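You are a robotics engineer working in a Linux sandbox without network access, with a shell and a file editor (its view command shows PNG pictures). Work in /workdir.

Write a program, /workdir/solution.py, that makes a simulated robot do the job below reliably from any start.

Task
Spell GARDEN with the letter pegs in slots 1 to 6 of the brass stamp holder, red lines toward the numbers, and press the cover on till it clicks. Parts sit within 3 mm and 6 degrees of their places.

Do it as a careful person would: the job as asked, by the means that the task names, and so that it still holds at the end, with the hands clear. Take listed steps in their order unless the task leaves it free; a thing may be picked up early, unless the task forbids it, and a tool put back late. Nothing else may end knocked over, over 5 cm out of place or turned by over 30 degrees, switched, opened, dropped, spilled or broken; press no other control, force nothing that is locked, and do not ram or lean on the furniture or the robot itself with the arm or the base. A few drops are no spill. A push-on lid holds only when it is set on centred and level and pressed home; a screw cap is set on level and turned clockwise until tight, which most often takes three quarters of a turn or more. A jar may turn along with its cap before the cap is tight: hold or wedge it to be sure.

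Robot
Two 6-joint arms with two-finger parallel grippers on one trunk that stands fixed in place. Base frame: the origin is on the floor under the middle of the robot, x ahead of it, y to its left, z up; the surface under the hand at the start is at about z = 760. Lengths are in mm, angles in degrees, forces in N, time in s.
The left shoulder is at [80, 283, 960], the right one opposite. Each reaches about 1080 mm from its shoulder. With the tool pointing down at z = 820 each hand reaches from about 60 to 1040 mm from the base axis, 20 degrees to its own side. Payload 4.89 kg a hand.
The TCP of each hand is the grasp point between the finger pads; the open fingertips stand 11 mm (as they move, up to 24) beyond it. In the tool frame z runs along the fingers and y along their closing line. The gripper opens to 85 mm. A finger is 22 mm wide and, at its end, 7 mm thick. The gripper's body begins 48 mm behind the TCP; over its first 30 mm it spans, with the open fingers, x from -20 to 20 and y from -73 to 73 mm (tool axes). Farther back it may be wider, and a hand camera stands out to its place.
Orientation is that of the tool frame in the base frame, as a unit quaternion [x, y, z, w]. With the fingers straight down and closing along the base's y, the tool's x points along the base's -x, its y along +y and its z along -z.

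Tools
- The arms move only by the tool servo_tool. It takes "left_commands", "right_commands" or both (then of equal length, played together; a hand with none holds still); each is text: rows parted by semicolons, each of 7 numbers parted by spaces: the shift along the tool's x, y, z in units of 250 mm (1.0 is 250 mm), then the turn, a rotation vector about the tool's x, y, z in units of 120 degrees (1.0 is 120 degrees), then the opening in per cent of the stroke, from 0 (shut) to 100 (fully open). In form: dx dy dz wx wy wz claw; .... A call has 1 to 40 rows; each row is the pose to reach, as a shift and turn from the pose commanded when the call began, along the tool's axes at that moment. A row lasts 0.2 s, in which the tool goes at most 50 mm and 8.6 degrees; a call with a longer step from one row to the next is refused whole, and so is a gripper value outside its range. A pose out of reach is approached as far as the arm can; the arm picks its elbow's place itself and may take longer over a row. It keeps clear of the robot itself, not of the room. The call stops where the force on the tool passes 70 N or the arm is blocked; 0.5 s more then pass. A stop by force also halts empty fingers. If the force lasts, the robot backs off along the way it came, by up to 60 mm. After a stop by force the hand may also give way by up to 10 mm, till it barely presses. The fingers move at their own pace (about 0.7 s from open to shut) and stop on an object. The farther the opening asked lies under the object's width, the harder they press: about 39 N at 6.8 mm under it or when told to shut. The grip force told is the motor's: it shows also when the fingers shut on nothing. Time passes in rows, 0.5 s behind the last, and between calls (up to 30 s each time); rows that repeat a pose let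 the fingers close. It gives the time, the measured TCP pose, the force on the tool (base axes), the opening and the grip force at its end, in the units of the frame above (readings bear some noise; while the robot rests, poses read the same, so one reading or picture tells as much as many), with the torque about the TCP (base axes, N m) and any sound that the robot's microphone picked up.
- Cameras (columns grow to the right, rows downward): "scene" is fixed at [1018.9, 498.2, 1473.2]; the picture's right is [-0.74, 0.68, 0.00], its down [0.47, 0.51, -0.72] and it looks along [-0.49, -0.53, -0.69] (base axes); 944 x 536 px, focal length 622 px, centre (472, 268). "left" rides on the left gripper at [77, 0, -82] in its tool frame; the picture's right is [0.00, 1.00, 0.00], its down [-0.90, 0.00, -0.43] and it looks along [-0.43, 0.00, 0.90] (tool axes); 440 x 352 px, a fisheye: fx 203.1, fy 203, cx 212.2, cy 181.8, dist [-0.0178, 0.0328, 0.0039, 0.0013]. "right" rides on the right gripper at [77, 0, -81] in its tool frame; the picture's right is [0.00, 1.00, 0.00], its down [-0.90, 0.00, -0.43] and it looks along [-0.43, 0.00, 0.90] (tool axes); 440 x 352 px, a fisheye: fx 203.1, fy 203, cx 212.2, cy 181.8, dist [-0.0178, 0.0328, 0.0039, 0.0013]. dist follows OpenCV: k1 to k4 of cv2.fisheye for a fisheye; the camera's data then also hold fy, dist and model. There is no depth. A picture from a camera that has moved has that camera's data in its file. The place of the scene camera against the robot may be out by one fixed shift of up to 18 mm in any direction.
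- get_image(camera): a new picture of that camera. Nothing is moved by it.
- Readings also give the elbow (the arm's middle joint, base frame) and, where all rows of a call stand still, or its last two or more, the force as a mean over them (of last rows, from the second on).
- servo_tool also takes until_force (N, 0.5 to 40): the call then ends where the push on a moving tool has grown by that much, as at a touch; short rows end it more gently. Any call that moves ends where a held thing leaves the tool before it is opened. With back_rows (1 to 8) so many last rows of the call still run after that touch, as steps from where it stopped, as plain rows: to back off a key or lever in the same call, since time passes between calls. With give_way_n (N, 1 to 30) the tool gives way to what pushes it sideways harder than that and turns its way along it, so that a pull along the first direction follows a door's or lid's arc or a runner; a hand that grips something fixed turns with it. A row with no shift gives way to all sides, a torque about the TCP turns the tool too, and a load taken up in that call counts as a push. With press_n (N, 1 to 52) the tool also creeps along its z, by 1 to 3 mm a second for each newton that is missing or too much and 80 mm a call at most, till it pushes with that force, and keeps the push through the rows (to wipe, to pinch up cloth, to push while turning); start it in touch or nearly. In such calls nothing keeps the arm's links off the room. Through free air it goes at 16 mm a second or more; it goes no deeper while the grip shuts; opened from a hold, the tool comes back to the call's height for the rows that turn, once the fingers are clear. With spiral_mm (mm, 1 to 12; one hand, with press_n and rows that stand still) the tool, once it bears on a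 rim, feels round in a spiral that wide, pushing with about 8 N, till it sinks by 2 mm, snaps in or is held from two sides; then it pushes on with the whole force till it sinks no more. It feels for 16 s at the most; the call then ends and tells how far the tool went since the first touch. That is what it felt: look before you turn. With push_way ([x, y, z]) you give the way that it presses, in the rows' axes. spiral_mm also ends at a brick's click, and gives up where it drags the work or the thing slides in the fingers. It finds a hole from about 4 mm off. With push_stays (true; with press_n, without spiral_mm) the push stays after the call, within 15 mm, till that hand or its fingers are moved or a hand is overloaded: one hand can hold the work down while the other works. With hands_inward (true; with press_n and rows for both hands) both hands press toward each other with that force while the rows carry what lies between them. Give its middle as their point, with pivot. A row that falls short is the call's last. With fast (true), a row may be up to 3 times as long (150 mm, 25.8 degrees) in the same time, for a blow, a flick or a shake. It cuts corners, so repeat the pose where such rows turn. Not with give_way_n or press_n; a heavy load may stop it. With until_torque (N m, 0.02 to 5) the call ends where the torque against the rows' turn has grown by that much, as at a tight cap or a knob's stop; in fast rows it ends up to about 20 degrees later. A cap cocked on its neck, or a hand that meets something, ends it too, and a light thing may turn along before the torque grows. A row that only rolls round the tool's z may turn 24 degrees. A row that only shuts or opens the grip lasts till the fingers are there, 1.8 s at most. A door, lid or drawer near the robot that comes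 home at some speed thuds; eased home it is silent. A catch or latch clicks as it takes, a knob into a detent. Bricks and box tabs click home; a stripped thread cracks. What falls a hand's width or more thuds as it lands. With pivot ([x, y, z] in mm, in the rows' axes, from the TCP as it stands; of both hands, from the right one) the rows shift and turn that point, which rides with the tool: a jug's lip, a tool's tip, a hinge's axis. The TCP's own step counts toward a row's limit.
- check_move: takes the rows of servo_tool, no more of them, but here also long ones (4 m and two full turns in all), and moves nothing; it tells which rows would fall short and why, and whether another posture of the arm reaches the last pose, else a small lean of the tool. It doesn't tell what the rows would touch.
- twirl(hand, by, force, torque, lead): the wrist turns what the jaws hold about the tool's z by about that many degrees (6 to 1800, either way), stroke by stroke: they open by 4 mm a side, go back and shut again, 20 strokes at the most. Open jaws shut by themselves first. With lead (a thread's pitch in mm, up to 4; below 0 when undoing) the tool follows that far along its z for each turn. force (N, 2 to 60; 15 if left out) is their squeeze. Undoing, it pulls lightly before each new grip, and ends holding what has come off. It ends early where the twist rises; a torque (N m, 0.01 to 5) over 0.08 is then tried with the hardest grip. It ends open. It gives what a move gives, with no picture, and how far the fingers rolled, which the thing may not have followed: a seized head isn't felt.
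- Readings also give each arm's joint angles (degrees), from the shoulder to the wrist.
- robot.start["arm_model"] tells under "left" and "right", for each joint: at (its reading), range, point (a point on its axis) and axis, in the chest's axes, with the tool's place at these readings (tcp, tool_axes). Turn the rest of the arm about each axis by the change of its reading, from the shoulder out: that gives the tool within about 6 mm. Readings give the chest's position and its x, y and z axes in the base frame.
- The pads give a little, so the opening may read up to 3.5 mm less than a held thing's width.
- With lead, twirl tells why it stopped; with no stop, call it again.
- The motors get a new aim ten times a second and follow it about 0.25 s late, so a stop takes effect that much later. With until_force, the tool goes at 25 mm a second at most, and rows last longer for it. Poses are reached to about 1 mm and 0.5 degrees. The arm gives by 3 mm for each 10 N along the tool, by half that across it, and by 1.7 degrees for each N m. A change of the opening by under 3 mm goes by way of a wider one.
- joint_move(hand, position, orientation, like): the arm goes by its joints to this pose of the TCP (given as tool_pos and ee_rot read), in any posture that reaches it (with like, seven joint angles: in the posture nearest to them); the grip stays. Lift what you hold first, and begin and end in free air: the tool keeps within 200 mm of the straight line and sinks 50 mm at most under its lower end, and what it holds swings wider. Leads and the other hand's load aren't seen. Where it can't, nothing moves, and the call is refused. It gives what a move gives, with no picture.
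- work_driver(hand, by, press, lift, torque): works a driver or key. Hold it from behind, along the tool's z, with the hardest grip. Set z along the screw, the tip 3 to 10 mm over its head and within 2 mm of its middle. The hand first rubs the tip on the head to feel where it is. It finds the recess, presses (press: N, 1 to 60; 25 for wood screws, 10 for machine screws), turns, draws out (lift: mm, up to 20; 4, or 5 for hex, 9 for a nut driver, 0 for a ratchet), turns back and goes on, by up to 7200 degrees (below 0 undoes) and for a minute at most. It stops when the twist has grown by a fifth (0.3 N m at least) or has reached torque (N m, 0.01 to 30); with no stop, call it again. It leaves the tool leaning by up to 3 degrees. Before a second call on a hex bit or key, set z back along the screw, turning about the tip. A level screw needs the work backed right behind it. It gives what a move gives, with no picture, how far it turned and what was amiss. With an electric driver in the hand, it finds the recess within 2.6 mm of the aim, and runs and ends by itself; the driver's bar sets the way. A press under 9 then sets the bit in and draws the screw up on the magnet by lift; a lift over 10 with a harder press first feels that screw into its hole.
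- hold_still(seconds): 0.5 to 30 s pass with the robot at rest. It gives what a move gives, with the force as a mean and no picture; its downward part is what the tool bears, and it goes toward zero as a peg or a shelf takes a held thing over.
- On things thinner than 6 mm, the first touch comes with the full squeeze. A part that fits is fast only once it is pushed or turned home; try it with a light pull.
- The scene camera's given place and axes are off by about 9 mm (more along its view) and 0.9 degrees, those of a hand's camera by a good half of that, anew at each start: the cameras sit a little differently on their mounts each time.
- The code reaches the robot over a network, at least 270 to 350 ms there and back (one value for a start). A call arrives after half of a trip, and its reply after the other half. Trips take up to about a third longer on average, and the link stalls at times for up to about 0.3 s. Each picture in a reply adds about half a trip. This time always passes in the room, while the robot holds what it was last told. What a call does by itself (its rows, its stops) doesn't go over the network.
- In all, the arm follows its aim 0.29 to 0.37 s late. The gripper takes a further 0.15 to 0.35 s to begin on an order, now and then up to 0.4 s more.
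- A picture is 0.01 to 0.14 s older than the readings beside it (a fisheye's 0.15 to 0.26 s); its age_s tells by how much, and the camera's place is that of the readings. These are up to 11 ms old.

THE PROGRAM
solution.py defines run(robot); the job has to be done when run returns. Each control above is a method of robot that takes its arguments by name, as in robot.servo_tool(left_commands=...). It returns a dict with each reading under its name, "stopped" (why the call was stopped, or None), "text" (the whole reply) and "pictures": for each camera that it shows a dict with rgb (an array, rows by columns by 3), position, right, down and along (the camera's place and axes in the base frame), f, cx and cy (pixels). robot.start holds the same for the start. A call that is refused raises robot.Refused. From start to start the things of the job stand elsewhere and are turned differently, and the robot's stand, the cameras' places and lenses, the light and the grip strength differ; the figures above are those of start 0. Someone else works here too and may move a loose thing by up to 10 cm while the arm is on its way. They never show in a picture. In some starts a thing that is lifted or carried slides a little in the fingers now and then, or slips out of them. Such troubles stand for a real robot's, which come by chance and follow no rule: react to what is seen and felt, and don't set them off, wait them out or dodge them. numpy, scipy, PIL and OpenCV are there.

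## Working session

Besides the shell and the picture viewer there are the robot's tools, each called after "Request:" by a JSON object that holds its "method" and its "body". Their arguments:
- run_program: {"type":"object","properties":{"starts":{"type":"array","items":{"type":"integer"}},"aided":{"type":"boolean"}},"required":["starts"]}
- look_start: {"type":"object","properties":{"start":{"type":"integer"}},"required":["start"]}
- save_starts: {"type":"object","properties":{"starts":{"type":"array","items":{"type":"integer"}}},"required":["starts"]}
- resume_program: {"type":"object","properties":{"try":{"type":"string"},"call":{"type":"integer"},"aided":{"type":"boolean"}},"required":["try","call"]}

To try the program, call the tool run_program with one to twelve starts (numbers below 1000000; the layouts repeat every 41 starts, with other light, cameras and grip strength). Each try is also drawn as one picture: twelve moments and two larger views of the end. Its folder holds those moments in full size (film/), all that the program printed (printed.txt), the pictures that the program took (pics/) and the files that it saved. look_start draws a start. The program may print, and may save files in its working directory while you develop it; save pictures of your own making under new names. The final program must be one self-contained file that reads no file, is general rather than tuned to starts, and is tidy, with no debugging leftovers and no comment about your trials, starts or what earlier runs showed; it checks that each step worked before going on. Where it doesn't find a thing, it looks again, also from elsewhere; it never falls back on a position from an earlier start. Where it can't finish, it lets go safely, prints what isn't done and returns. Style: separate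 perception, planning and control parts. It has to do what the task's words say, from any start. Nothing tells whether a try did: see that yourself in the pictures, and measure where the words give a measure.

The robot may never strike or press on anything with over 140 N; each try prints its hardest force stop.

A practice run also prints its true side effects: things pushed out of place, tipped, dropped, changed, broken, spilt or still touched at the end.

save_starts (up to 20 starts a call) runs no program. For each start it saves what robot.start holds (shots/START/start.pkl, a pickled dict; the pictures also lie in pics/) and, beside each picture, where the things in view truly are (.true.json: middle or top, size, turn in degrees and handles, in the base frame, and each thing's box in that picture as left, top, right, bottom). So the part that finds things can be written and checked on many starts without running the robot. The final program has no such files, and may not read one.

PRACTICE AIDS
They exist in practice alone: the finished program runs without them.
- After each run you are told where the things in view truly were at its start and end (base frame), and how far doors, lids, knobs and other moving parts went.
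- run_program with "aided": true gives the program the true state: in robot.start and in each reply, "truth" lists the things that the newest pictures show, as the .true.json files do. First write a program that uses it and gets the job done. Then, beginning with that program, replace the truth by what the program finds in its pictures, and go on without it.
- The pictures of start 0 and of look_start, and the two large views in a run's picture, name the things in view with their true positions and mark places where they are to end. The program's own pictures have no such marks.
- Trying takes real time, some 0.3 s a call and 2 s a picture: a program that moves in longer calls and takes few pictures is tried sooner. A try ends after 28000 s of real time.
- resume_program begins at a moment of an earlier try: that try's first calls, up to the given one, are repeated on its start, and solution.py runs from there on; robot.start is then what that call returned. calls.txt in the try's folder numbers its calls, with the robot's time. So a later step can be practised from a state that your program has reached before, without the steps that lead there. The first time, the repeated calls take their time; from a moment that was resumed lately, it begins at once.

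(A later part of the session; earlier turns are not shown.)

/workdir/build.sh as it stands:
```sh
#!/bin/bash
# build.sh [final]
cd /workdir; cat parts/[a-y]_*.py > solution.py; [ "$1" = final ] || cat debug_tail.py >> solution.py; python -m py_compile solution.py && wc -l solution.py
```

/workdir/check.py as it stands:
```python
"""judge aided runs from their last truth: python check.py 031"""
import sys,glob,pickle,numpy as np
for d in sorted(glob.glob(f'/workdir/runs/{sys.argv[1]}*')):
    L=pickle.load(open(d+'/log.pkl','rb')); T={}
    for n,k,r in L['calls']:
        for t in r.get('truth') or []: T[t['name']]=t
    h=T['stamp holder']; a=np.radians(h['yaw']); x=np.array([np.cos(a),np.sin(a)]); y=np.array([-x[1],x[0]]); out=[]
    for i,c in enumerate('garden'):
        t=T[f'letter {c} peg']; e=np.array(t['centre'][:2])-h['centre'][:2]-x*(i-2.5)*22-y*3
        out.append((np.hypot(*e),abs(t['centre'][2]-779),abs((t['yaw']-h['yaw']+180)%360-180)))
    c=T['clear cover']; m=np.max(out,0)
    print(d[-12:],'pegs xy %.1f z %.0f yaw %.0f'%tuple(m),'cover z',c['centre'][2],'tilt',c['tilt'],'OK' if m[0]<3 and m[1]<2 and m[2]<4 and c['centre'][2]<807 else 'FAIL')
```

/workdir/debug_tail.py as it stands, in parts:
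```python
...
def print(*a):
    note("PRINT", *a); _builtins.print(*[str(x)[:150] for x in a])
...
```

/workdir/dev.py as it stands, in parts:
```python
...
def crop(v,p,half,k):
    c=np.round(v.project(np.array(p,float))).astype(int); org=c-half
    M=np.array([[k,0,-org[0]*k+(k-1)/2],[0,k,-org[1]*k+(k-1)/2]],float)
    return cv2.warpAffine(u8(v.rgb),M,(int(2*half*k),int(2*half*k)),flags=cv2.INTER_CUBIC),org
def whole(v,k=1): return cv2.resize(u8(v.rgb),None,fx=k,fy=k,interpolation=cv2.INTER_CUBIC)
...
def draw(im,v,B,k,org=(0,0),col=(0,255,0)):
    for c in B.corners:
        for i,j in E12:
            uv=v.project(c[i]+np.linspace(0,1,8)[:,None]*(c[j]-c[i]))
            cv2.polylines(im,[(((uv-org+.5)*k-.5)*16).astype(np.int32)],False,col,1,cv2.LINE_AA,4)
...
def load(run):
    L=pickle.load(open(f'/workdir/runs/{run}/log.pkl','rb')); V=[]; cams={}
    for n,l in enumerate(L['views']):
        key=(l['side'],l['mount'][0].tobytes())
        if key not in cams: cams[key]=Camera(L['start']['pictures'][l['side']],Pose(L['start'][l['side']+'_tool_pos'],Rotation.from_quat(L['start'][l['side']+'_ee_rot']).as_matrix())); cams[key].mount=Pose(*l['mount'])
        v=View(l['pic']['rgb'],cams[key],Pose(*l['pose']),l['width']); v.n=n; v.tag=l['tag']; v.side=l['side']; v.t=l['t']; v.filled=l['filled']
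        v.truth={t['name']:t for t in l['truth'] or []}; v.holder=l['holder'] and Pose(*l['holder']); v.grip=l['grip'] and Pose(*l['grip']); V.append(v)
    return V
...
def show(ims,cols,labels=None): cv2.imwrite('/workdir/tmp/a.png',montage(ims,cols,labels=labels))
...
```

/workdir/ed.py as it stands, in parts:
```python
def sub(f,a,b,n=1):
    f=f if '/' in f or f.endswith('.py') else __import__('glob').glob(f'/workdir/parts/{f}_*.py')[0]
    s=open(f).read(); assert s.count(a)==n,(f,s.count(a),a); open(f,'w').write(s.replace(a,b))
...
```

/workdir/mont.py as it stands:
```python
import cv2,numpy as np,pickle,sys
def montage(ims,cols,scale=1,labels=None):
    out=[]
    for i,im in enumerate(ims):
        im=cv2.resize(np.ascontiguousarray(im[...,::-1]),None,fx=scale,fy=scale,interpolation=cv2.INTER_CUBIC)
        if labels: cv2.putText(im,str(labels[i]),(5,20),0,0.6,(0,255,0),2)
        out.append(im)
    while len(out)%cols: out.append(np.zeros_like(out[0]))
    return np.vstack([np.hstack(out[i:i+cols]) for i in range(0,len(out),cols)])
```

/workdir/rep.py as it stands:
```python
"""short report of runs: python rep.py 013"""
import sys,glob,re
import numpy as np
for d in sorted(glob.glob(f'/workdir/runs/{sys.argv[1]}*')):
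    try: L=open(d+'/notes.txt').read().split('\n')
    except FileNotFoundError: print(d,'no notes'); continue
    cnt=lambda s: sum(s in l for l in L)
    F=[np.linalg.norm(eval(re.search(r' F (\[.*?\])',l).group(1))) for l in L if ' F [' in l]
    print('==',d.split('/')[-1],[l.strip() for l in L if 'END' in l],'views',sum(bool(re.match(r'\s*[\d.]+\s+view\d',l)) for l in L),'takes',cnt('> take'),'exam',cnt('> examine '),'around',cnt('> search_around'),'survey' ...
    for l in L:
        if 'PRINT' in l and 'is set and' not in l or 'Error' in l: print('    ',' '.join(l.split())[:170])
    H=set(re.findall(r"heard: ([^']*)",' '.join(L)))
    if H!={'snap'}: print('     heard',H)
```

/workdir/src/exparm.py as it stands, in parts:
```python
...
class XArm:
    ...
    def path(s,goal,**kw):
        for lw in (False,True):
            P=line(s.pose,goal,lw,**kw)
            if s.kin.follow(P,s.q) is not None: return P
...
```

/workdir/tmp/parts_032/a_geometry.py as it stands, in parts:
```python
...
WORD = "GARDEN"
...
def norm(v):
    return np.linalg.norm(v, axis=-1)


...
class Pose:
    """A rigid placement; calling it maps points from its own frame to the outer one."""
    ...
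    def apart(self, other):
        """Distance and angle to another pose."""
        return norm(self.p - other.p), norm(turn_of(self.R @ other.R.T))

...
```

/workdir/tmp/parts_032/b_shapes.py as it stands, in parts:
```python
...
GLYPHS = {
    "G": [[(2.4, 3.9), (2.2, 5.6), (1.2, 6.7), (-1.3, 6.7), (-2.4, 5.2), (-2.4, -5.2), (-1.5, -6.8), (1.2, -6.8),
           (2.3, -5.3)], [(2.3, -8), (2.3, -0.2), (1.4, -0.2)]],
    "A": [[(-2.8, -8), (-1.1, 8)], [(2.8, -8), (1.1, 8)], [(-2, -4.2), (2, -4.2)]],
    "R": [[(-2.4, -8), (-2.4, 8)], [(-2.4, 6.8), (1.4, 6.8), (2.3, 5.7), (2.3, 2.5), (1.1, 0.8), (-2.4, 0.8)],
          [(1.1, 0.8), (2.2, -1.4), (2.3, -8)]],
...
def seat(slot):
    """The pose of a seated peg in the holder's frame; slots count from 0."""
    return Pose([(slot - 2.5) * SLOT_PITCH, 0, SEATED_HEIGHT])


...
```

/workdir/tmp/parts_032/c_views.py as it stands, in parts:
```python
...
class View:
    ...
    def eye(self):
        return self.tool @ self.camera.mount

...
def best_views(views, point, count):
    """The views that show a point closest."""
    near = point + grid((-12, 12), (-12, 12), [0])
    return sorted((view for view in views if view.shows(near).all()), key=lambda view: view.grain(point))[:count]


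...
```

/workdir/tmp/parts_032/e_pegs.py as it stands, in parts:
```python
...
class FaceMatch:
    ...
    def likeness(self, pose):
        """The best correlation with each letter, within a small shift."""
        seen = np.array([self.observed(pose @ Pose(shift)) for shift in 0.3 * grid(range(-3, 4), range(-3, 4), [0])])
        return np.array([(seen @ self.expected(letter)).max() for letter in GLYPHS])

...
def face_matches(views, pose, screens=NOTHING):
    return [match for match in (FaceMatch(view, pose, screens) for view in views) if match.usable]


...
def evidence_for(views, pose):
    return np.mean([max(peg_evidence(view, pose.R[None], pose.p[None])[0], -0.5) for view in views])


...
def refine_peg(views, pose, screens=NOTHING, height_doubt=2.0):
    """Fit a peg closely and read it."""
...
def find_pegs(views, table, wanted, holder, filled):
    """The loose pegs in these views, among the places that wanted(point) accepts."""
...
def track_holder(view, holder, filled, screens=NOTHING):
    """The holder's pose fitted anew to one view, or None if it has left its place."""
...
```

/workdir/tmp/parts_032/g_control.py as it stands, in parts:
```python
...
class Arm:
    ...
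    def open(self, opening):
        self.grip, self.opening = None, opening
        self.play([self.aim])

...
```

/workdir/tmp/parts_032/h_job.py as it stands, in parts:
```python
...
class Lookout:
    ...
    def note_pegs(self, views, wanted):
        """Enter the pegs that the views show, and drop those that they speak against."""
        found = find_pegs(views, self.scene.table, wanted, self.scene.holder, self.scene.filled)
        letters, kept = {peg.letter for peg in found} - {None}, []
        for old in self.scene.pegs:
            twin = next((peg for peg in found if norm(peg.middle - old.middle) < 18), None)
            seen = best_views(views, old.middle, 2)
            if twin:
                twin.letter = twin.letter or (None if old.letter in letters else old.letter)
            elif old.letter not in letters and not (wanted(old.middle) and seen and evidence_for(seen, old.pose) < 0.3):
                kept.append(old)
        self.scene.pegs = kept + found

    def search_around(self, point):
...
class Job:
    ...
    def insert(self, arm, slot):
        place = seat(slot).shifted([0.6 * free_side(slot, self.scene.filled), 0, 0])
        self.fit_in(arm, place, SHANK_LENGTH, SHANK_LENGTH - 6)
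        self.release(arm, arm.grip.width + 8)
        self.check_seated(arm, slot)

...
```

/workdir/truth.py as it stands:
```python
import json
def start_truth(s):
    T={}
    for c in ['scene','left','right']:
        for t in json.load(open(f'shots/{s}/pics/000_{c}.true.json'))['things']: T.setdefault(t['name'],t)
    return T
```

```bash
cd /workdir && cat > t66.py <<'E'
from dev import *
V=load('032_start123')
mid=np.array([624,-266,781.])
ims=[];lab=[]
for n in (63,64,65,66,67,76,79,80):
    v=V[n]; im,org=crop(v,mid,45,3.4); ims.append(im); 
    pose=Pose(mid,np.eye(3))
    lab.append(f'{n}')
show(ims,4,lab)
for ns in ((63,64,65),(66,67),(79,80)):
    vs=[V[n] for n in ns]
    pegs=find_pegs(vs,760,lambda p:norm((p-mid)[:2])<75,V[66].holder,V[66].filled)
    print(ns,[(p.letter,p.middle,p.pose.R[:,2],round(p.evidence,2)) for p in pegs])
    if ns[0]==63: keep=[p for p in pegs if not p.letter][0]
    print([round(evidence_for([v],keep.pose),2) for v in vs],[v.n for v in best_views(vs,mid,2)])
E
python t66.py; sed -n 136,150p parts/c_views.py
```

```text
(63, 64, 65) [('B', array([ 612.2 , -239.82,  786.81]), array([0., 0., 1.]), np.float64(1.44)), ('N', array([ 622.69, -198.  ,  786.78]), array([0., 0., 1.]), np.float64(0.99)), (None, array([ 623.78, -263.51,  780.72]), array([0.83, 0.55, 0.02]), np.float64(1.07))]
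[np.float64(1.28), np.float64(0.97), np.float64(0.94)] [64, 65]
(66, 67) [('N', array([ 622.73, -198.  ,  787.24]), array([0., 0., 1.]), np.float64(1.41)), ('B', array([ 612.12, -239.53,  787.05]), array([0., 0., 1.]), np.float64(1.77)), ('N', array([ 624.63, -264.43,  779.99]), array([0.85, 0.53, 0.01]), np.float64(1.02))]
[np.float64(1.04), np.float64(-0.11)] [67, 66]
(79, 80) [('N', array([ 622.74, -197.99,  786.69]), array([0., 0., 1.]), np.float64(1.43)), ('B', array([ 612.22, -239.72,  786.74]), array([0., 0., 1.]), np.float64(1.77)), ('N', array([ 625.05, -264.2 ,  780.42]), array([0.85, 0.52, 0.03]), np.float64(0.99))]
[np.float64(0.99), np.float64(-0.35)] [80, 79]


def best_views(views, point, count):
    """The views that show a point closest."""
    near = point + grid((-12, 12), (-12, 12), [0])
    return sorted((view for view in views if view.shows(near).all()), key=lambda view: view.grain(point))[:count]


class Outline:
    """Points on a thing's edges, and the rule by which an edge shows in a picture.

    Each point has a tangent and the normals of the two faces that meet there. contrast
    rates the step between the colours just inside and just outside the edge.
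    """
```

View /workdir/tmp/a.png

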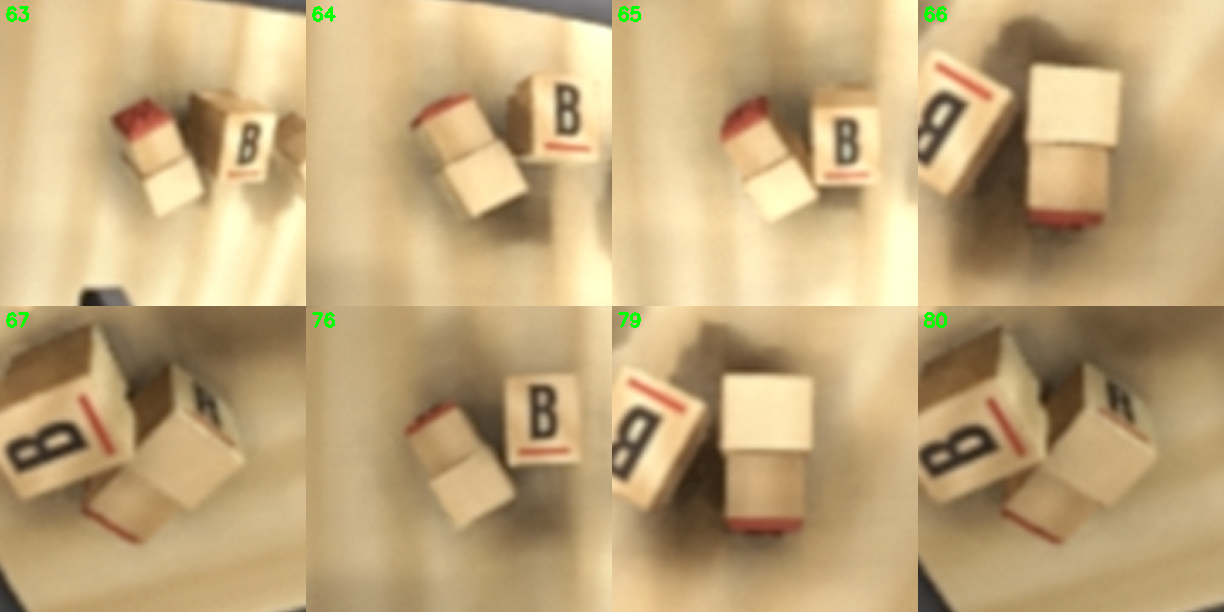

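```bash
cd /workdir && grep -n "class Scene" -A48 parts/f_planning.py && cat ed.py
```

```text
12:class Scene:
13-    """What is known of the table and the things on it."""
14-
15-    def __init__(self):
16-        self.table, self.holder, self.cover = NOMINAL_TABLE, None, None
17-        self.filled, self.pegs, self.spots = (), [], []
18-        self.spare_homes = {}
19-
20-    def seat(self, slot):
21-        return self.holder @ seat(slot)
22-
23-    def peg(self, letter):
24-        return max((peg for peg in self.pegs if peg.letter == letter), key=lambda peg: peg.likeness, default=None)
25-
26-    def solids(self, *without):
27-        """All things on the table but the given ones."""
28-        solid = sum((PEG.at(seat(slot)) for slot in self.filled), HOLDER).at(self.holder)
29-        if self.cover and self.cover not in without:
30-            solid += COVER.at(self.cover)
31-        return sum((peg.solid for peg in self.pegs if peg not in without), solid)
32-
33-    def even_under(self, solid):
34-        """Is the ground even all along a thing, from the one to the other of its last two boxes?"""
35-        points = np.linspace(*solid.centres[-2:], 9)
36-        return norm((points[:, None] - self.spots)[..., :2]).min(1).max() < 15
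37-
38-    def shortfall(self, solid):
39-        """How much higher a solid has to be to pass over everything."""
40-        return max(0.0, self.table + SAFE_HEIGHT - solid.corners[..., 2].min())
41-
42-
43-def tool_turn(yaw, tilt=0.0):
44-    """The tool pointing down, turned by yaw; a positive tilt raises its camera."""
45-    return rot_z(yaw) @ rot([0, tilt, 0]) @ DOWN
46-
47-
48-def lean_and_yaw(R):
49-    """A tool's orientation as its lean from the vertical (a rotation vector) and its yaw."""
50-    axis = np.cross(-UP, R[:, 2])
51-    lean = unit(axis) * np.degrees(np.arctan2(norm(axis), -R[2, 2]))
52-    return lean, Pose(R=rot(-lean) @ R @ DOWN).yaw
53-
54-
55-def line(a, b, step, long_way=False):
56-    """Tool poses from a to b, each within one row's reach of the one before."""
57-    (lean_a, yaw_a), (lean_b, yaw_b) = lean_and_yaw(a.R), lean_and_yaw(b.R)
58-    spin = wrap(yaw_b - yaw_a)
59-    spin -= 360.0 * np.sign(spin) * long_way
60-    count = int(np.ceil(max(norm(b.p - a.p) / step, (abs(spin) + norm(lean_b - lean_a)) / 8.3, 1)))
def sub(f,a,b,n=1):
    f=f if '/' in f or f.endswith('.py') else __import__('glob').glob(f'/workdir/parts/{f}_*.py')[0]
    s=open(f).read(); assert s.count(a)==n,(f,s.count(a),a); open(f,'w').write(s.replace(a,b))
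def between(f,a,b,new):
    f=f if '/' in f or f.endswith('.py') else __import__('glob').glob(f'/workdir/parts/{f}_*.py')[0]
    s=open(f).read(); assert s.count(a)==1,(f,s.count(a),a); i=s.index(a); j=s.index(b,i+len(a)) if b else len(s); open(f,'w').write(s[:i]+new+s[j:])
```

```bash
cd /workdir && cat > tmp/e1.py <<'E'
import sys; sys.path.insert(0,'/workdir')
from ed import *
sub('h','''        letters, kept = {peg.letter for peg in found} - {None}, []
''','''        standing, kept = {peg.letter for peg in found if peg.upright} - {None}, []
''')
sub('h','''                twin.letter = twin.letter or (None if old.letter in letters else old.letter)
            elif old.letter not in letters and not (wanted(old.middle) and seen and evidence_for(seen, old.pose) < 0.3):
                kept.append(old)
        self.scene.pegs = kept + found
''','''                twin.examined = old.examined and twin.upright and twin.letter == old.letter
                twin.letter = twin.letter or old.letter
            elif not (old.letter in standing or wanted(old.middle) and seen and evidence_for(seen, old.pose) < 0.3):
                kept.append(old)
        self.scene.set_pegs(kept + found)
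''')
sub('f','''    def solids(self, *without):
''','''    def set_pegs(self, pegs):
        """Each letter exists once: of two pegs that seem to bear it, the upright or better read one keeps it."""
        self.pegs, known = pegs, {WORD[slot] for slot in self.filled}
        for peg in sorted(pegs, key=lambda peg: (not peg.upright, -peg.likeness)):
            peg.letter = None if peg.letter in known else peg.letter
            known.add(peg.letter)

    def solids(self, *without):
''')
E
python tmp/e1.py && ./build.sh && cat mkexp.py tmp/b5.py; grep -n "" runs/032_start123/calls.txt | sed -n 175,200p | cut -c1-150
```

```text
2061 solution.py
"""mkexp.py RUN VIEW_N body.py : solution.py that restores the job's state at that logged view and runs body(job, arm)"""
import sys,pickle,base64,os,subprocess
import numpy as np
run,n,body=sys.argv[1],int(sys.argv[2]),sys.argv[3]
L=pickle.load(open(f'runs/{run}/log.pkl','rb')); st=dict(L['start'])
st['pictures']={s:{**{k:v for k,v in p.items() if k!='rgb'},'shape':p['rgb'].shape} for s,p in st['pictures'].items() if s!='scene'}; st.pop('truth',None)
v=L['views'][n]; mounts={w['side']:w['mount'] for w in L['views'][:n+1]}
def plain(x):
    if isinstance(x,dict): return {k:plain(y) for k,y in x.items()}
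    if isinstance(x,(list,tuple)): return [plain(y) for y in x]
    return x.tolist() if isinstance(x,(np.ndarray,np.generic)) else x
S=plain(dict(start=st,mounts=mounts,side=v['side'],holder=v['holder'],grip=v['grip'],width=v['width'],filled=v['filled']))
subprocess.run(['./build.sh'])
open('solution.py','a').write('''
_S=%r
def _exp(robot):
    now=robot.start; st=_S['start']
    for p in st['pictures'].values(): p['rgb']=np.zeros(p['shape'],np.uint8)
    robot.start=st; job=Job(robot); sc=job.scene
    r=robot.hold_still(seconds=0.5)
    for a in job.arms:
        a.reading=r; a.aim=a.pose; a.camera.mount=Pose(*_S['mounts'][a.side])
        if a.side!=_S['side']: job.arms.parked.add(a)
    sc.holder=Pose(*_S['holder']); sc.table=sc.holder.p[2]-HOLDER_HEIGHT; sc.filled=tuple(_S['filled']); arm=job.arms[_S['side']]
    if _S['grip']:
        arm.grip=Grip(COVER if _S['grip'][0][2]>20 and len(sc.filled)==6 else PEG,Pose(*_S['grip']),_S['width']); arm.opening=arm.grip.width-12
    body(job,arm)
def truth(arm,what='clear cover'):
    v=arm.photograph(); T=_STATE['truth']
    return v,' '.join(str(T[k].get(q)) for k in (what,'stamp holder') if k in T for q in ('centre','yaw','tilt'))
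_run=_exp
'''%S+open(body).read())
def body(job,arm):
    lk=job.lookout
    lk.note_all([v for a in job.arms for v in lk.overviews(a,STATIONS[a.side])])
    job.lookout.first_survey=lambda:None
    job.do(); job.finish()
175:175 458.1 s servo_tool
176:176 458.4 s get_image
177:177 463.7 s servo_tool
178:178 464.0 s get_image
179:179 468.6 s servo_tool
180:180 470.4 s servo_tool
181:181 475.5 s servo_tool
182:182 478.7 s servo_tool
183:183 480.3 s servo_tool
184:184 484.7 s servo_tool
185:185 485.0 s get_image
186:186 487.2 s servo_tool
187:187 487.5 s get_image
188:188 489.7 s servo_tool
189:189 490.0 s get_image
190:190 496.8 s servo_tool
191:191 498.8 s servo_tool
192:192 499.1 s get_image
193:193 504.1 s servo_tool
194:194 504.4 s get_image
195:195 510.3 s servo_tool
196:196 511.4 s servo_tool
197:197 515.7 s servo_tool
198:198 516.0 s get_image
199:199 518.6 s servo_tool
200:200 518.9 s get_image
```

```bash
cd /workdir && python mkexp.py 032_start123 65 tmp/b5.py
```

```text
2061 solution.py
```

Request:
{"method": "resume_program", "body": {"try": "032_start123", "call": 189, "aided": true}}

```text
start 123: the program ran to its end; ended at 1044 s after 214 calls; force stops 0; side effects: none; picture: runs/033_start123/film.png
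truly, at the start (base frame, mm): stamp holder middle [720.0, -21.0, 777.0], turned -105.0 degrees; letter g peg middle [828.0, 206.0, 773.0], turned -172.0 degrees; letter a peg middle [733.0, 104.0, 770.0], turned 60.0 degrees; letter r peg middle [641.0, -420.0, 778.0], turned 174.0 degrees; letter d peg middle [647.0, 323.0, 786.0], turned 104.0 degrees; letter e peg middle [628.0, 158.0, 786.0], turned -81.0 degrees; letter n peg middle [623.0, -198.0, 786.0], turned -52.0 degrees; clear cover middle [713.0, -245.0, 793.0], turned -93.0 degrees; letter t peg middle [671.0, 269.0, 786.0], turned 3.0 degrees; letter s peg middle [738.0, 245.0, 786.0], turned -176.0 degrees; first letter board middle [681.0, 238.0, 764.0], turned -81.0 degrees; letter b peg middle [613.0, -240.0, 786.0], turned 90.0 degrees; second letter board middle [668.0, -243.0, 764.0], turned -93.0 degrees; square acrylic block middle [852.0, -172.0, 770.0], turned -77.0 degrees; long lettering stamp middle [852.0, -172.0, 764.0], turned 103.0 degrees; pink ledger card middle [916.0, 33.0, 763.0], turned -82.0 degrees
truly, at the end (base frame, mm): stamp holder middle [651.0, -10.0, 777.0], turned -117.0 degrees; letter g peg middle [679.0, 37.0, 779.0], turned -118.0 degrees; letter a peg middle [669.0, 17.0, 779.0], turned -117.0 degrees; letter r peg middle [659.0, -2.0, 779.0], turned -118.0 degrees; letter d peg middle [649.0, -22.0, 779.0], turned -117.0 degrees; letter e peg middle [639.0, -41.0, 779.0], turned -117.0 degrees; letter n peg middle [628.0, -60.0, 779.0], turned -118.0 degrees; clear cover middle [654.0, -12.0, 805.0], turned -117.0 degrees; letter b peg middle [612.0, -240.0, 786.0], turned 92.0 degrees; letter t peg middle [671.0, 269.0, 786.0], turned 3.0 degrees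; second letter board middle [668.0, -243.0, 764.0], turned -93.0 degrees; first letter board middle [681.0, 238.0, 764.0], turned -81.0 degrees; white tag middle [840.0, -610.0, 760.0], turned -96.0 degrees; letter s peg middle [738.0, 245.0, 786.0], turned -176.0 degrees
truly, parts that move: heat tool switch slides from 0 (shut) to 12 (open) mm: 0 at the start, 0 to 0 on the way, 0 at the end
set_letter: the peg is not down in its slot
GARDEN is set and the cover has clicked on.
```

```bash
cd /workdir && python check.py 033; python rep.py 033; grep -v "^ *[0-9.]* *view" runs/033_start123/notes.txt | grep -E "TRUE|PRINT|survey|search_around|> examine|> take|put_down|regrip|< candidate|insert|check_seated" | cut -c1-190 | head -90
```

```text
033_start123 pegs xy 1.1 z 0 yaw 1 cover z 805.0 tilt 0 OK
== 033_start123 ['1044.1  END real 477 cpu 77'] views 77 takes 7 exam 10 around 1 survey 1 spiral 0 maxF 2
     871.2 PRINT set_letter: the peg is not down in its slot
 527.5    > survey [{'left': [(700, -20), (560, 150), (850, 150), (700, 350), (560, 540), (780, 560)], 'right': [(560, -40), (850, -40), (700, -240), (560, -460), (800, -460)]}]
 595.0    > examine [Peg(None mid [ 625.16 -264.96  781.05] yaw 122.5 z[0.84 0.54 0.01] like 0.91 ev 0.82)]
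 630.7    > examine [Peg(E mid [628.18 157.97 786.35] yaw -81.8 z[0. 0. 1.] like 0.96 ev 1.17)]
 651.8    > examine [Peg(T mid [670.97 268.95 786.65] yaw 2.6 z[0. 0. 1.] like 0.97 ev 0.76)]
 667.2    > examine [Peg(S mid [738.61 244.74 786.43] yaw -175.5 z[0. 0. 1.] like 0.97 ev 1.26)]
 682.6    > examine [Peg(D mid [646.92 323.08 786.91] yaw 104.2 z[0. 0. 1.] like 0.99 ev 1.76)]
 698.2    > examine [Peg(N mid [ 622.76 -197.93  786.61] yaw -51.5 z[0. 0. 1.] like 0.99 ev 1.45)]
 716.1    > examine [Peg(B mid [ 612.36 -239.74  786.8 ] yaw 91.6 z[0. 0. 1.] like 0.98 ev 1.46)]
 731.9    > examine [Peg(None mid [ 624.9  -265.64  780.11] yaw 118.7 z[ 0.88  0.48 -0.01] like 0.00 ev 0.86)]
 746.8   < candidate Peg(None mid [ 624.83 -264.42  779.74] yaw 120.5 z[0.86 0.51 0.01] like 0.94 ev 1.01) cpu 29.9
 746.8   < regrip [Pickup(right w37 open 49 cost 4.1 <[  0.    23.01 -18.5 ] yaw 0.0 z[ 0. -1.  0.]>) _] cpu 0.8
 753.1    > take [right <[ 625.04 -267.47  800.7 ] yaw 121.7 z[ 0.02  0.08 -1.  ]>]
 759.0         TRUE letter r peg [625.0, -265.0, 781.0] yaw -59.0 tilt 89 [768.0, 794.0]
 759.0   > put_down [right]
 764.0        TRUE letter r peg [601.0, -299.0, 836.0] yaw -120.0 tilt 92 [822.0, 850.0]
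 768.0        TRUE letter r peg [600.0, -299.0, 782.0] yaw -120.0 tilt 92 [768.0, 796.0]
 769.8        TRUE letter r peg [600.0, -300.0, 781.0] yaw -119.0 tilt 90 [768.0, 794.0]
 771.5    > examine [Peg(None mid [ 599.76 -300.36  778.92] yaw 60.8 z[ 0.87 -0.49  0.  ] like 0.00 ev 0.00)]
 786.6   < candidate Peg(None mid [ 601.72 -300.81  780.31] yaw 58.0 z[ 0.85 -0.53  0.07] like 0.91 ev 0.79) cpu 0.6
 786.6   < regrip [Pickup(right w21 open 33 cost 2.6 <[ 0.   21.03  3.14] yaw -90.0 z[-0.   -0.87 -0.5 ]>) _] cpu 0.7
 792.6    > take [right <[ 620.37 -309.59  802.37] yaw -30.7 z[-0.42  0.17 -0.89]>]
 798.9   > put_down [right]
 804.1        TRUE letter r peg [613.0, -318.0, 858.0] yaw 152.0 tilt 81 [840.0, 876.0]
 809.2        TRUE letter r peg [608.0, -372.0, 857.0] yaw 4.0 tilt 35 [832.0, 881.0]
 812.4        TRUE letter r peg [599.0, -381.0, 836.0] yaw -30.0 tilt 3 [817.0, 855.0]
 817.0        TRUE letter r peg [599.0, -381.0, 779.0] yaw -31.0 tilt 3 [760.0, 798.0]
 818.6        TRUE letter r peg [599.0, -381.0, 778.0] yaw -32.0 tilt 0 [760.0, 797.0]
 821.1    > examine [Peg(None mid [ 600.02 -380.16  781.02] yaw 147.4 z[-0. -0.  1.] like 0.00 ev 0.00)]
 839.2   < candidate Peg(R mid [ 599.03 -381.55  778.75] yaw -31.8 z[0. 0. 1.] like 0.99 ev 2.20) cpu 0.6
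 846.9    > take [right <[ 600.76 -381.98  810.19] yaw -31.4 z[ 0.  0. -1.]>]
 852.4   > insert [right 2]
 857.6         TRUE letter r peg [658.0, -3.0, 836.0] yaw -117.0 tilt 1 [817.0, 855.0]
 862.1         TRUE letter r peg [660.0, -2.0, 802.0] yaw -117.0 tilt 1 [784.0, 821.0]
 867.4         TRUE letter r peg [659.0, -2.0, 780.0] yaw -118.0 tilt 1 [761.0, 798.0]
 869.4        TRUE letter r peg [659.0, -2.0, 779.0] yaw -118.0 tilt 0 [761.0, 798.0]
 871.2    > check_seated [right 2]
 871.2  PRINT set_letter: the peg is not down in its slot
 871.2  > search_around [[655.38 -12.35 780.18]]
 880.5   < candidate Peg(R mid [659.3   -2.26 779.47] yaw -116.7 z[0. 0. 1.] like 0.98 ev 1.78) cpu 0.0
 880.5   < candidate Peg(D mid [646.93 323.24 786.73] yaw 103.7 z[0. 0. 1.] like 0.99 ev 1.53) cpu 0.0
 894.8    > take [left <[646.5  324.93 818.19] yaw 103.5 z[ 0.  0. -1.]>]
 899.8   > insert [left 3]
 904.9         TRUE letter d peg [649.0, 18.0, 850.0] yaw -134.0 tilt 0 [831.0, 869.0]
 907.1         TRUE letter d peg [649.0, -23.0, 839.0] yaw -118.0 tilt 0 [820.0, 857.0]
 910.6         TRUE letter d peg [650.0, -23.0, 803.0] yaw -117.0 tilt 0 [785.0, 822.0]
 912.8         TRUE letter d peg [650.0, -22.0, 801.0] yaw -117.0 tilt 0 [782.0, 819.0]
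 916.3         TRUE letter d peg [649.0, -22.0, 779.0] yaw -117.0 tilt 0 [761.0, 798.0]
 919.6    > check_seated [left 3]
 919.6   < candidate Peg(E mid [628.25 158.22 786.79] yaw -80.8 z[0. 0. 1.] like 0.99 ev 1.29) cpu 0.0
 924.1    > take [left <[628.14 156.47 818.19] yaw -80.1 z[ 0.  0. -1.]>]
 929.0   > insert [left 4]
 933.0         TRUE letter e peg [639.0, -41.0, 839.0] yaw -117.0 tilt 1 [821.0, 858.0]
 936.6         TRUE letter e peg [640.0, -42.0, 802.0] yaw -117.0 tilt 1 [784.0, 821.0]
 942.2         TRUE letter e peg [639.0, -41.0, 780.0] yaw -117.0 tilt 1 [761.0, 798.0]
 943.7        TRUE letter e peg [639.0, -41.0, 779.0] yaw -117.0 tilt 0 [761.0, 798.0]
 945.5    > check_seated [left 4]
 945.5   < candidate Peg(N mid [ 622.69 -197.92  786.73] yaw -51.2 z[0. 0. 1.] like 0.99 ev 1.43) cpu 0.0
 956.3    > take [right <[ 624.05 -199.34  818.19] yaw -51.2 z[ 0.  0. -1.]>]
 961.4   > insert [right 5]
 965.9         TRUE letter n peg [629.0, -61.0, 838.0] yaw -117.0 tilt 0 [819.0, 856.0]
 969.6         TRUE letter n peg [629.0, -62.0, 803.0] yaw -117.0 tilt 0 [784.0, 821.0]
 969.6         TRUE letter n peg [629.0, -62.0, 803.0] yaw -117.0 tilt 1 [784.0, 821.0]
 971.9         TRUE letter n peg [629.0, -62.0, 801.0] yaw -118.0 tilt 1 [782.0, 820.0]
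 975.2         TRUE letter n peg [629.0, -61.0, 780.0] yaw -118.0 tilt 1 [761.0, 798.0]
 976.8        TRUE letter n peg [629.0, -60.0, 779.0] yaw -118.0 tilt 0 [761.0, 798.0]
 978.5    > check_seated [right 5]
 985.5   > examine_cover []
1016.2    > take [right <[ 713.29 -245.41  822.41] yaw 177.5 z[ 0.  0. -1.]>]
1025.2         TRUE clear cover [654.0, -10.0, 862.0] yaw -122.0 tilt 0 [837.0, 888.0]
1029.0         TRUE clear cover [653.0, -12.0, 825.0] yaw -122.0 tilt 0 [800.0, 850.0]
1031.0         TRUE clear cover [654.0, -11.0, 823.0] yaw -118.0 tilt 0 [798.0, 848.0]
1034.5         TRUE clear cover [654.0, -12.0, 805.0] yaw -117.0 tilt 0 [780.0, 830.0]
1044.1  PRINT GARDEN is set and the cover has clicked on.
```

```bash
cd /workdir && awk '$1>866 && $1<881' runs/033_start123/notes.txt | cut -c1-200; cat > t67.py <<'E'
from dev import *
V=load('033_start123')
v=[v for v in V if 'check_seated' in v.tag][0]
h=track_holder(v,v.holder,v.filled+(2,)); print(v.n,v.holder.p,v.holder.yaw,h and (h.p,h.yaw))
h=h or v.holder
peg=refine_peg([v],h@seat(2)); print(peg.letter,peg.likeness,peg.pose.p,peg.pose.yaw,(h@seat(2)).p,peg.pose.apart(h@seat(2)))
for m in face_matches([v],peg.pose): print(dict(zip(GLYPHS,m.likeness(peg.pose).round(3))),m.sharpness)
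im=whole(v,2); draw(im,v,peg.solid,2); show([im],1)
E
python t67.py; grep -n "def is_at" -A6 parts/*.py
```

```text
 867.4         TRUE letter r peg [659.0, -2.0, 780.0] yaw -118.0 tilt 1 [761.0, 798.0]
 867.4       . right 12 {'until_force': 8} [658.3  -3.9 813.3] err [-0.56  0.59  4.75] F [0.3, -0.6, 0.0] M [0.04, -0.01, 0.01] w 26.0 32.6 ['stopped in row 12 (right hand): the force on the tool chan
 869.4        TRUE letter r peg [659.0, -2.0, 779.0] yaw -118.0 tilt 0 [761.0, 798.0]
 869.4      . right 1 {} [658.3  -3.9 813.3] err [-0.56  0.59  0.  ] F [-0.4, -0.4, -0.5] M [0.0, -0.04, -0.05] w 33.9 0.1 []
 871.2    > check_seated [right 2]
 871.2     view53 right set_letter/insert/check_seated [658.8  -5.4 843.4]
 871.2     < track_holder <[655.38 -12.35 780.18] yaw -117.5 z[0. 0. 1.]> cpu 0.1
 871.2  PRINT set_letter: the peg is not down in its slot
 871.2  > search_around [[655.38 -12.35 780.18]]
 875.6   view54 right search_around/overviews/look [646.2 -78.7 914.2]
 878.1   view55 right search_around/overviews/look [765.7 -18.1 914. ]
 880.5   view56 right search_around/overviews/look [646.8  41.3 915.6]
 880.5    < letters_seated {0: np.float64(0.14696756961867785), 1: np.float64(0.06849065567558975)} cpu 0.0
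 880.5    < letters_seated {0: np.float64(0.9786144299489725), 1: np.float64(0.9857597233797866)} cpu 0.0
 880.5   < find_holder <[654.55 -11.93 780.18] yaw -117.4 z[0. 0. 1.]> cpu 0.2
 880.5   < find_pegs [Peg(R mid [659.3   -2.26 779.47] yaw -116.7 z[0. 0. 1.] like 0.98 ev 1.78)] cpu 5.4
 880.5  > set_letter [2]
 880.5   > candidate [R]
 880.5   < candidate Peg(R mid [659.3   -2.26 779.47] yaw -116.7 z[0. 0. 1.] like 0.98 ev 1.78) cpu 0.0
 880.5  > set_letter [3]
 880.5   > candidate [D]
 880.5   < candidate Peg(D mid [646.93 323.24 786.73] yaw 103.7 z[0. 0. 1.] like 0.99 ev 1.53) cpu 0.0
 880.5   > pick_peg [Peg(D mid [646.93 323.24 786.73] yaw 103.7 z[0. 0. 1.] like 0.99 ev 1.53)
parts/a_geometry.py:95:def is_at(pose, goal, distance=2.5, angle=5.0):
parts/a_geometry.py-96-    return bool(np.all(np.array(pose.apart(goal)) <= [distance, angle]))
parts/a_geometry.py-97-
parts/a_geometry.py-98-
parts/a_geometry.py-99-class Boxes:
parts/a_geometry.py-100-    """A solid made of oriented boxes."""
parts/a_geometry.py-101-Traceback (most recent call last):
  File "/workdir/t67.py", line 2, in <module>
    V=load('033_start123')
  File "/workdir/dev.py", line 46, in load
    if key not in cams: cams[key]=Camera(L['start']['pictures'][l['side']],Pose(L['start'][l['side']+'_tool_pos'],Rotation.from_quat(L['start'][l['side']+'_ee_rot']).as_matrix())); cams[key].mount=Pose(*l['mount'])
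                                         ~~~~~~~~~~~~~~~~~~~~~~^^^^^^^^^^^
KeyError: 'left'
```

View /workdir/tmp/a.png

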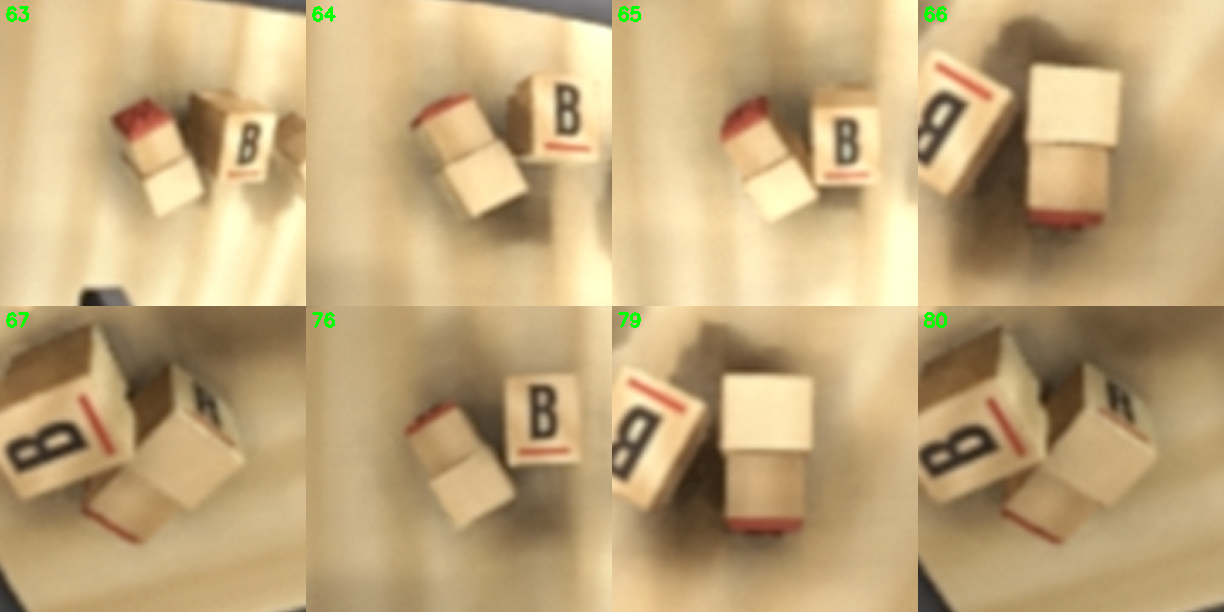

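```bash
cd /workdir && python - <<'E'
import pickle
a=pickle.load(open('runs/032_start123/log.pkl','rb'))['start']; L=pickle.load(open('runs/033_start123/log.pkl','rb')); L['start']=a; pickle.dump(L,open('runs/033_start123/log.pkl','wb'))
E
python t67.py
```

```text
53 [654.86 -11.85 780.18] -117.46679513112376 (array([655.38, -12.35, 780.18]), np.float64(-117.4880888487238))
None 0.9568188495431057 [660.2   -2.67 798.64] -117.99133380055954 [660.46  -2.59 798.18] (np.float64(0.5404083057899799), np.float64(0.5032449518357308))
{'G': np.float64(0.915), 'A': np.float64(0.884), 'R': np.float64(0.957), 'D': np.float64(0.911), 'E': np.float64(0.831), 'N': np.float64(0.893), 'S': np.float64(0.861), 'T': np.float64(0.598), 'B': np.float64(0.947)} 1.205081405743902
```

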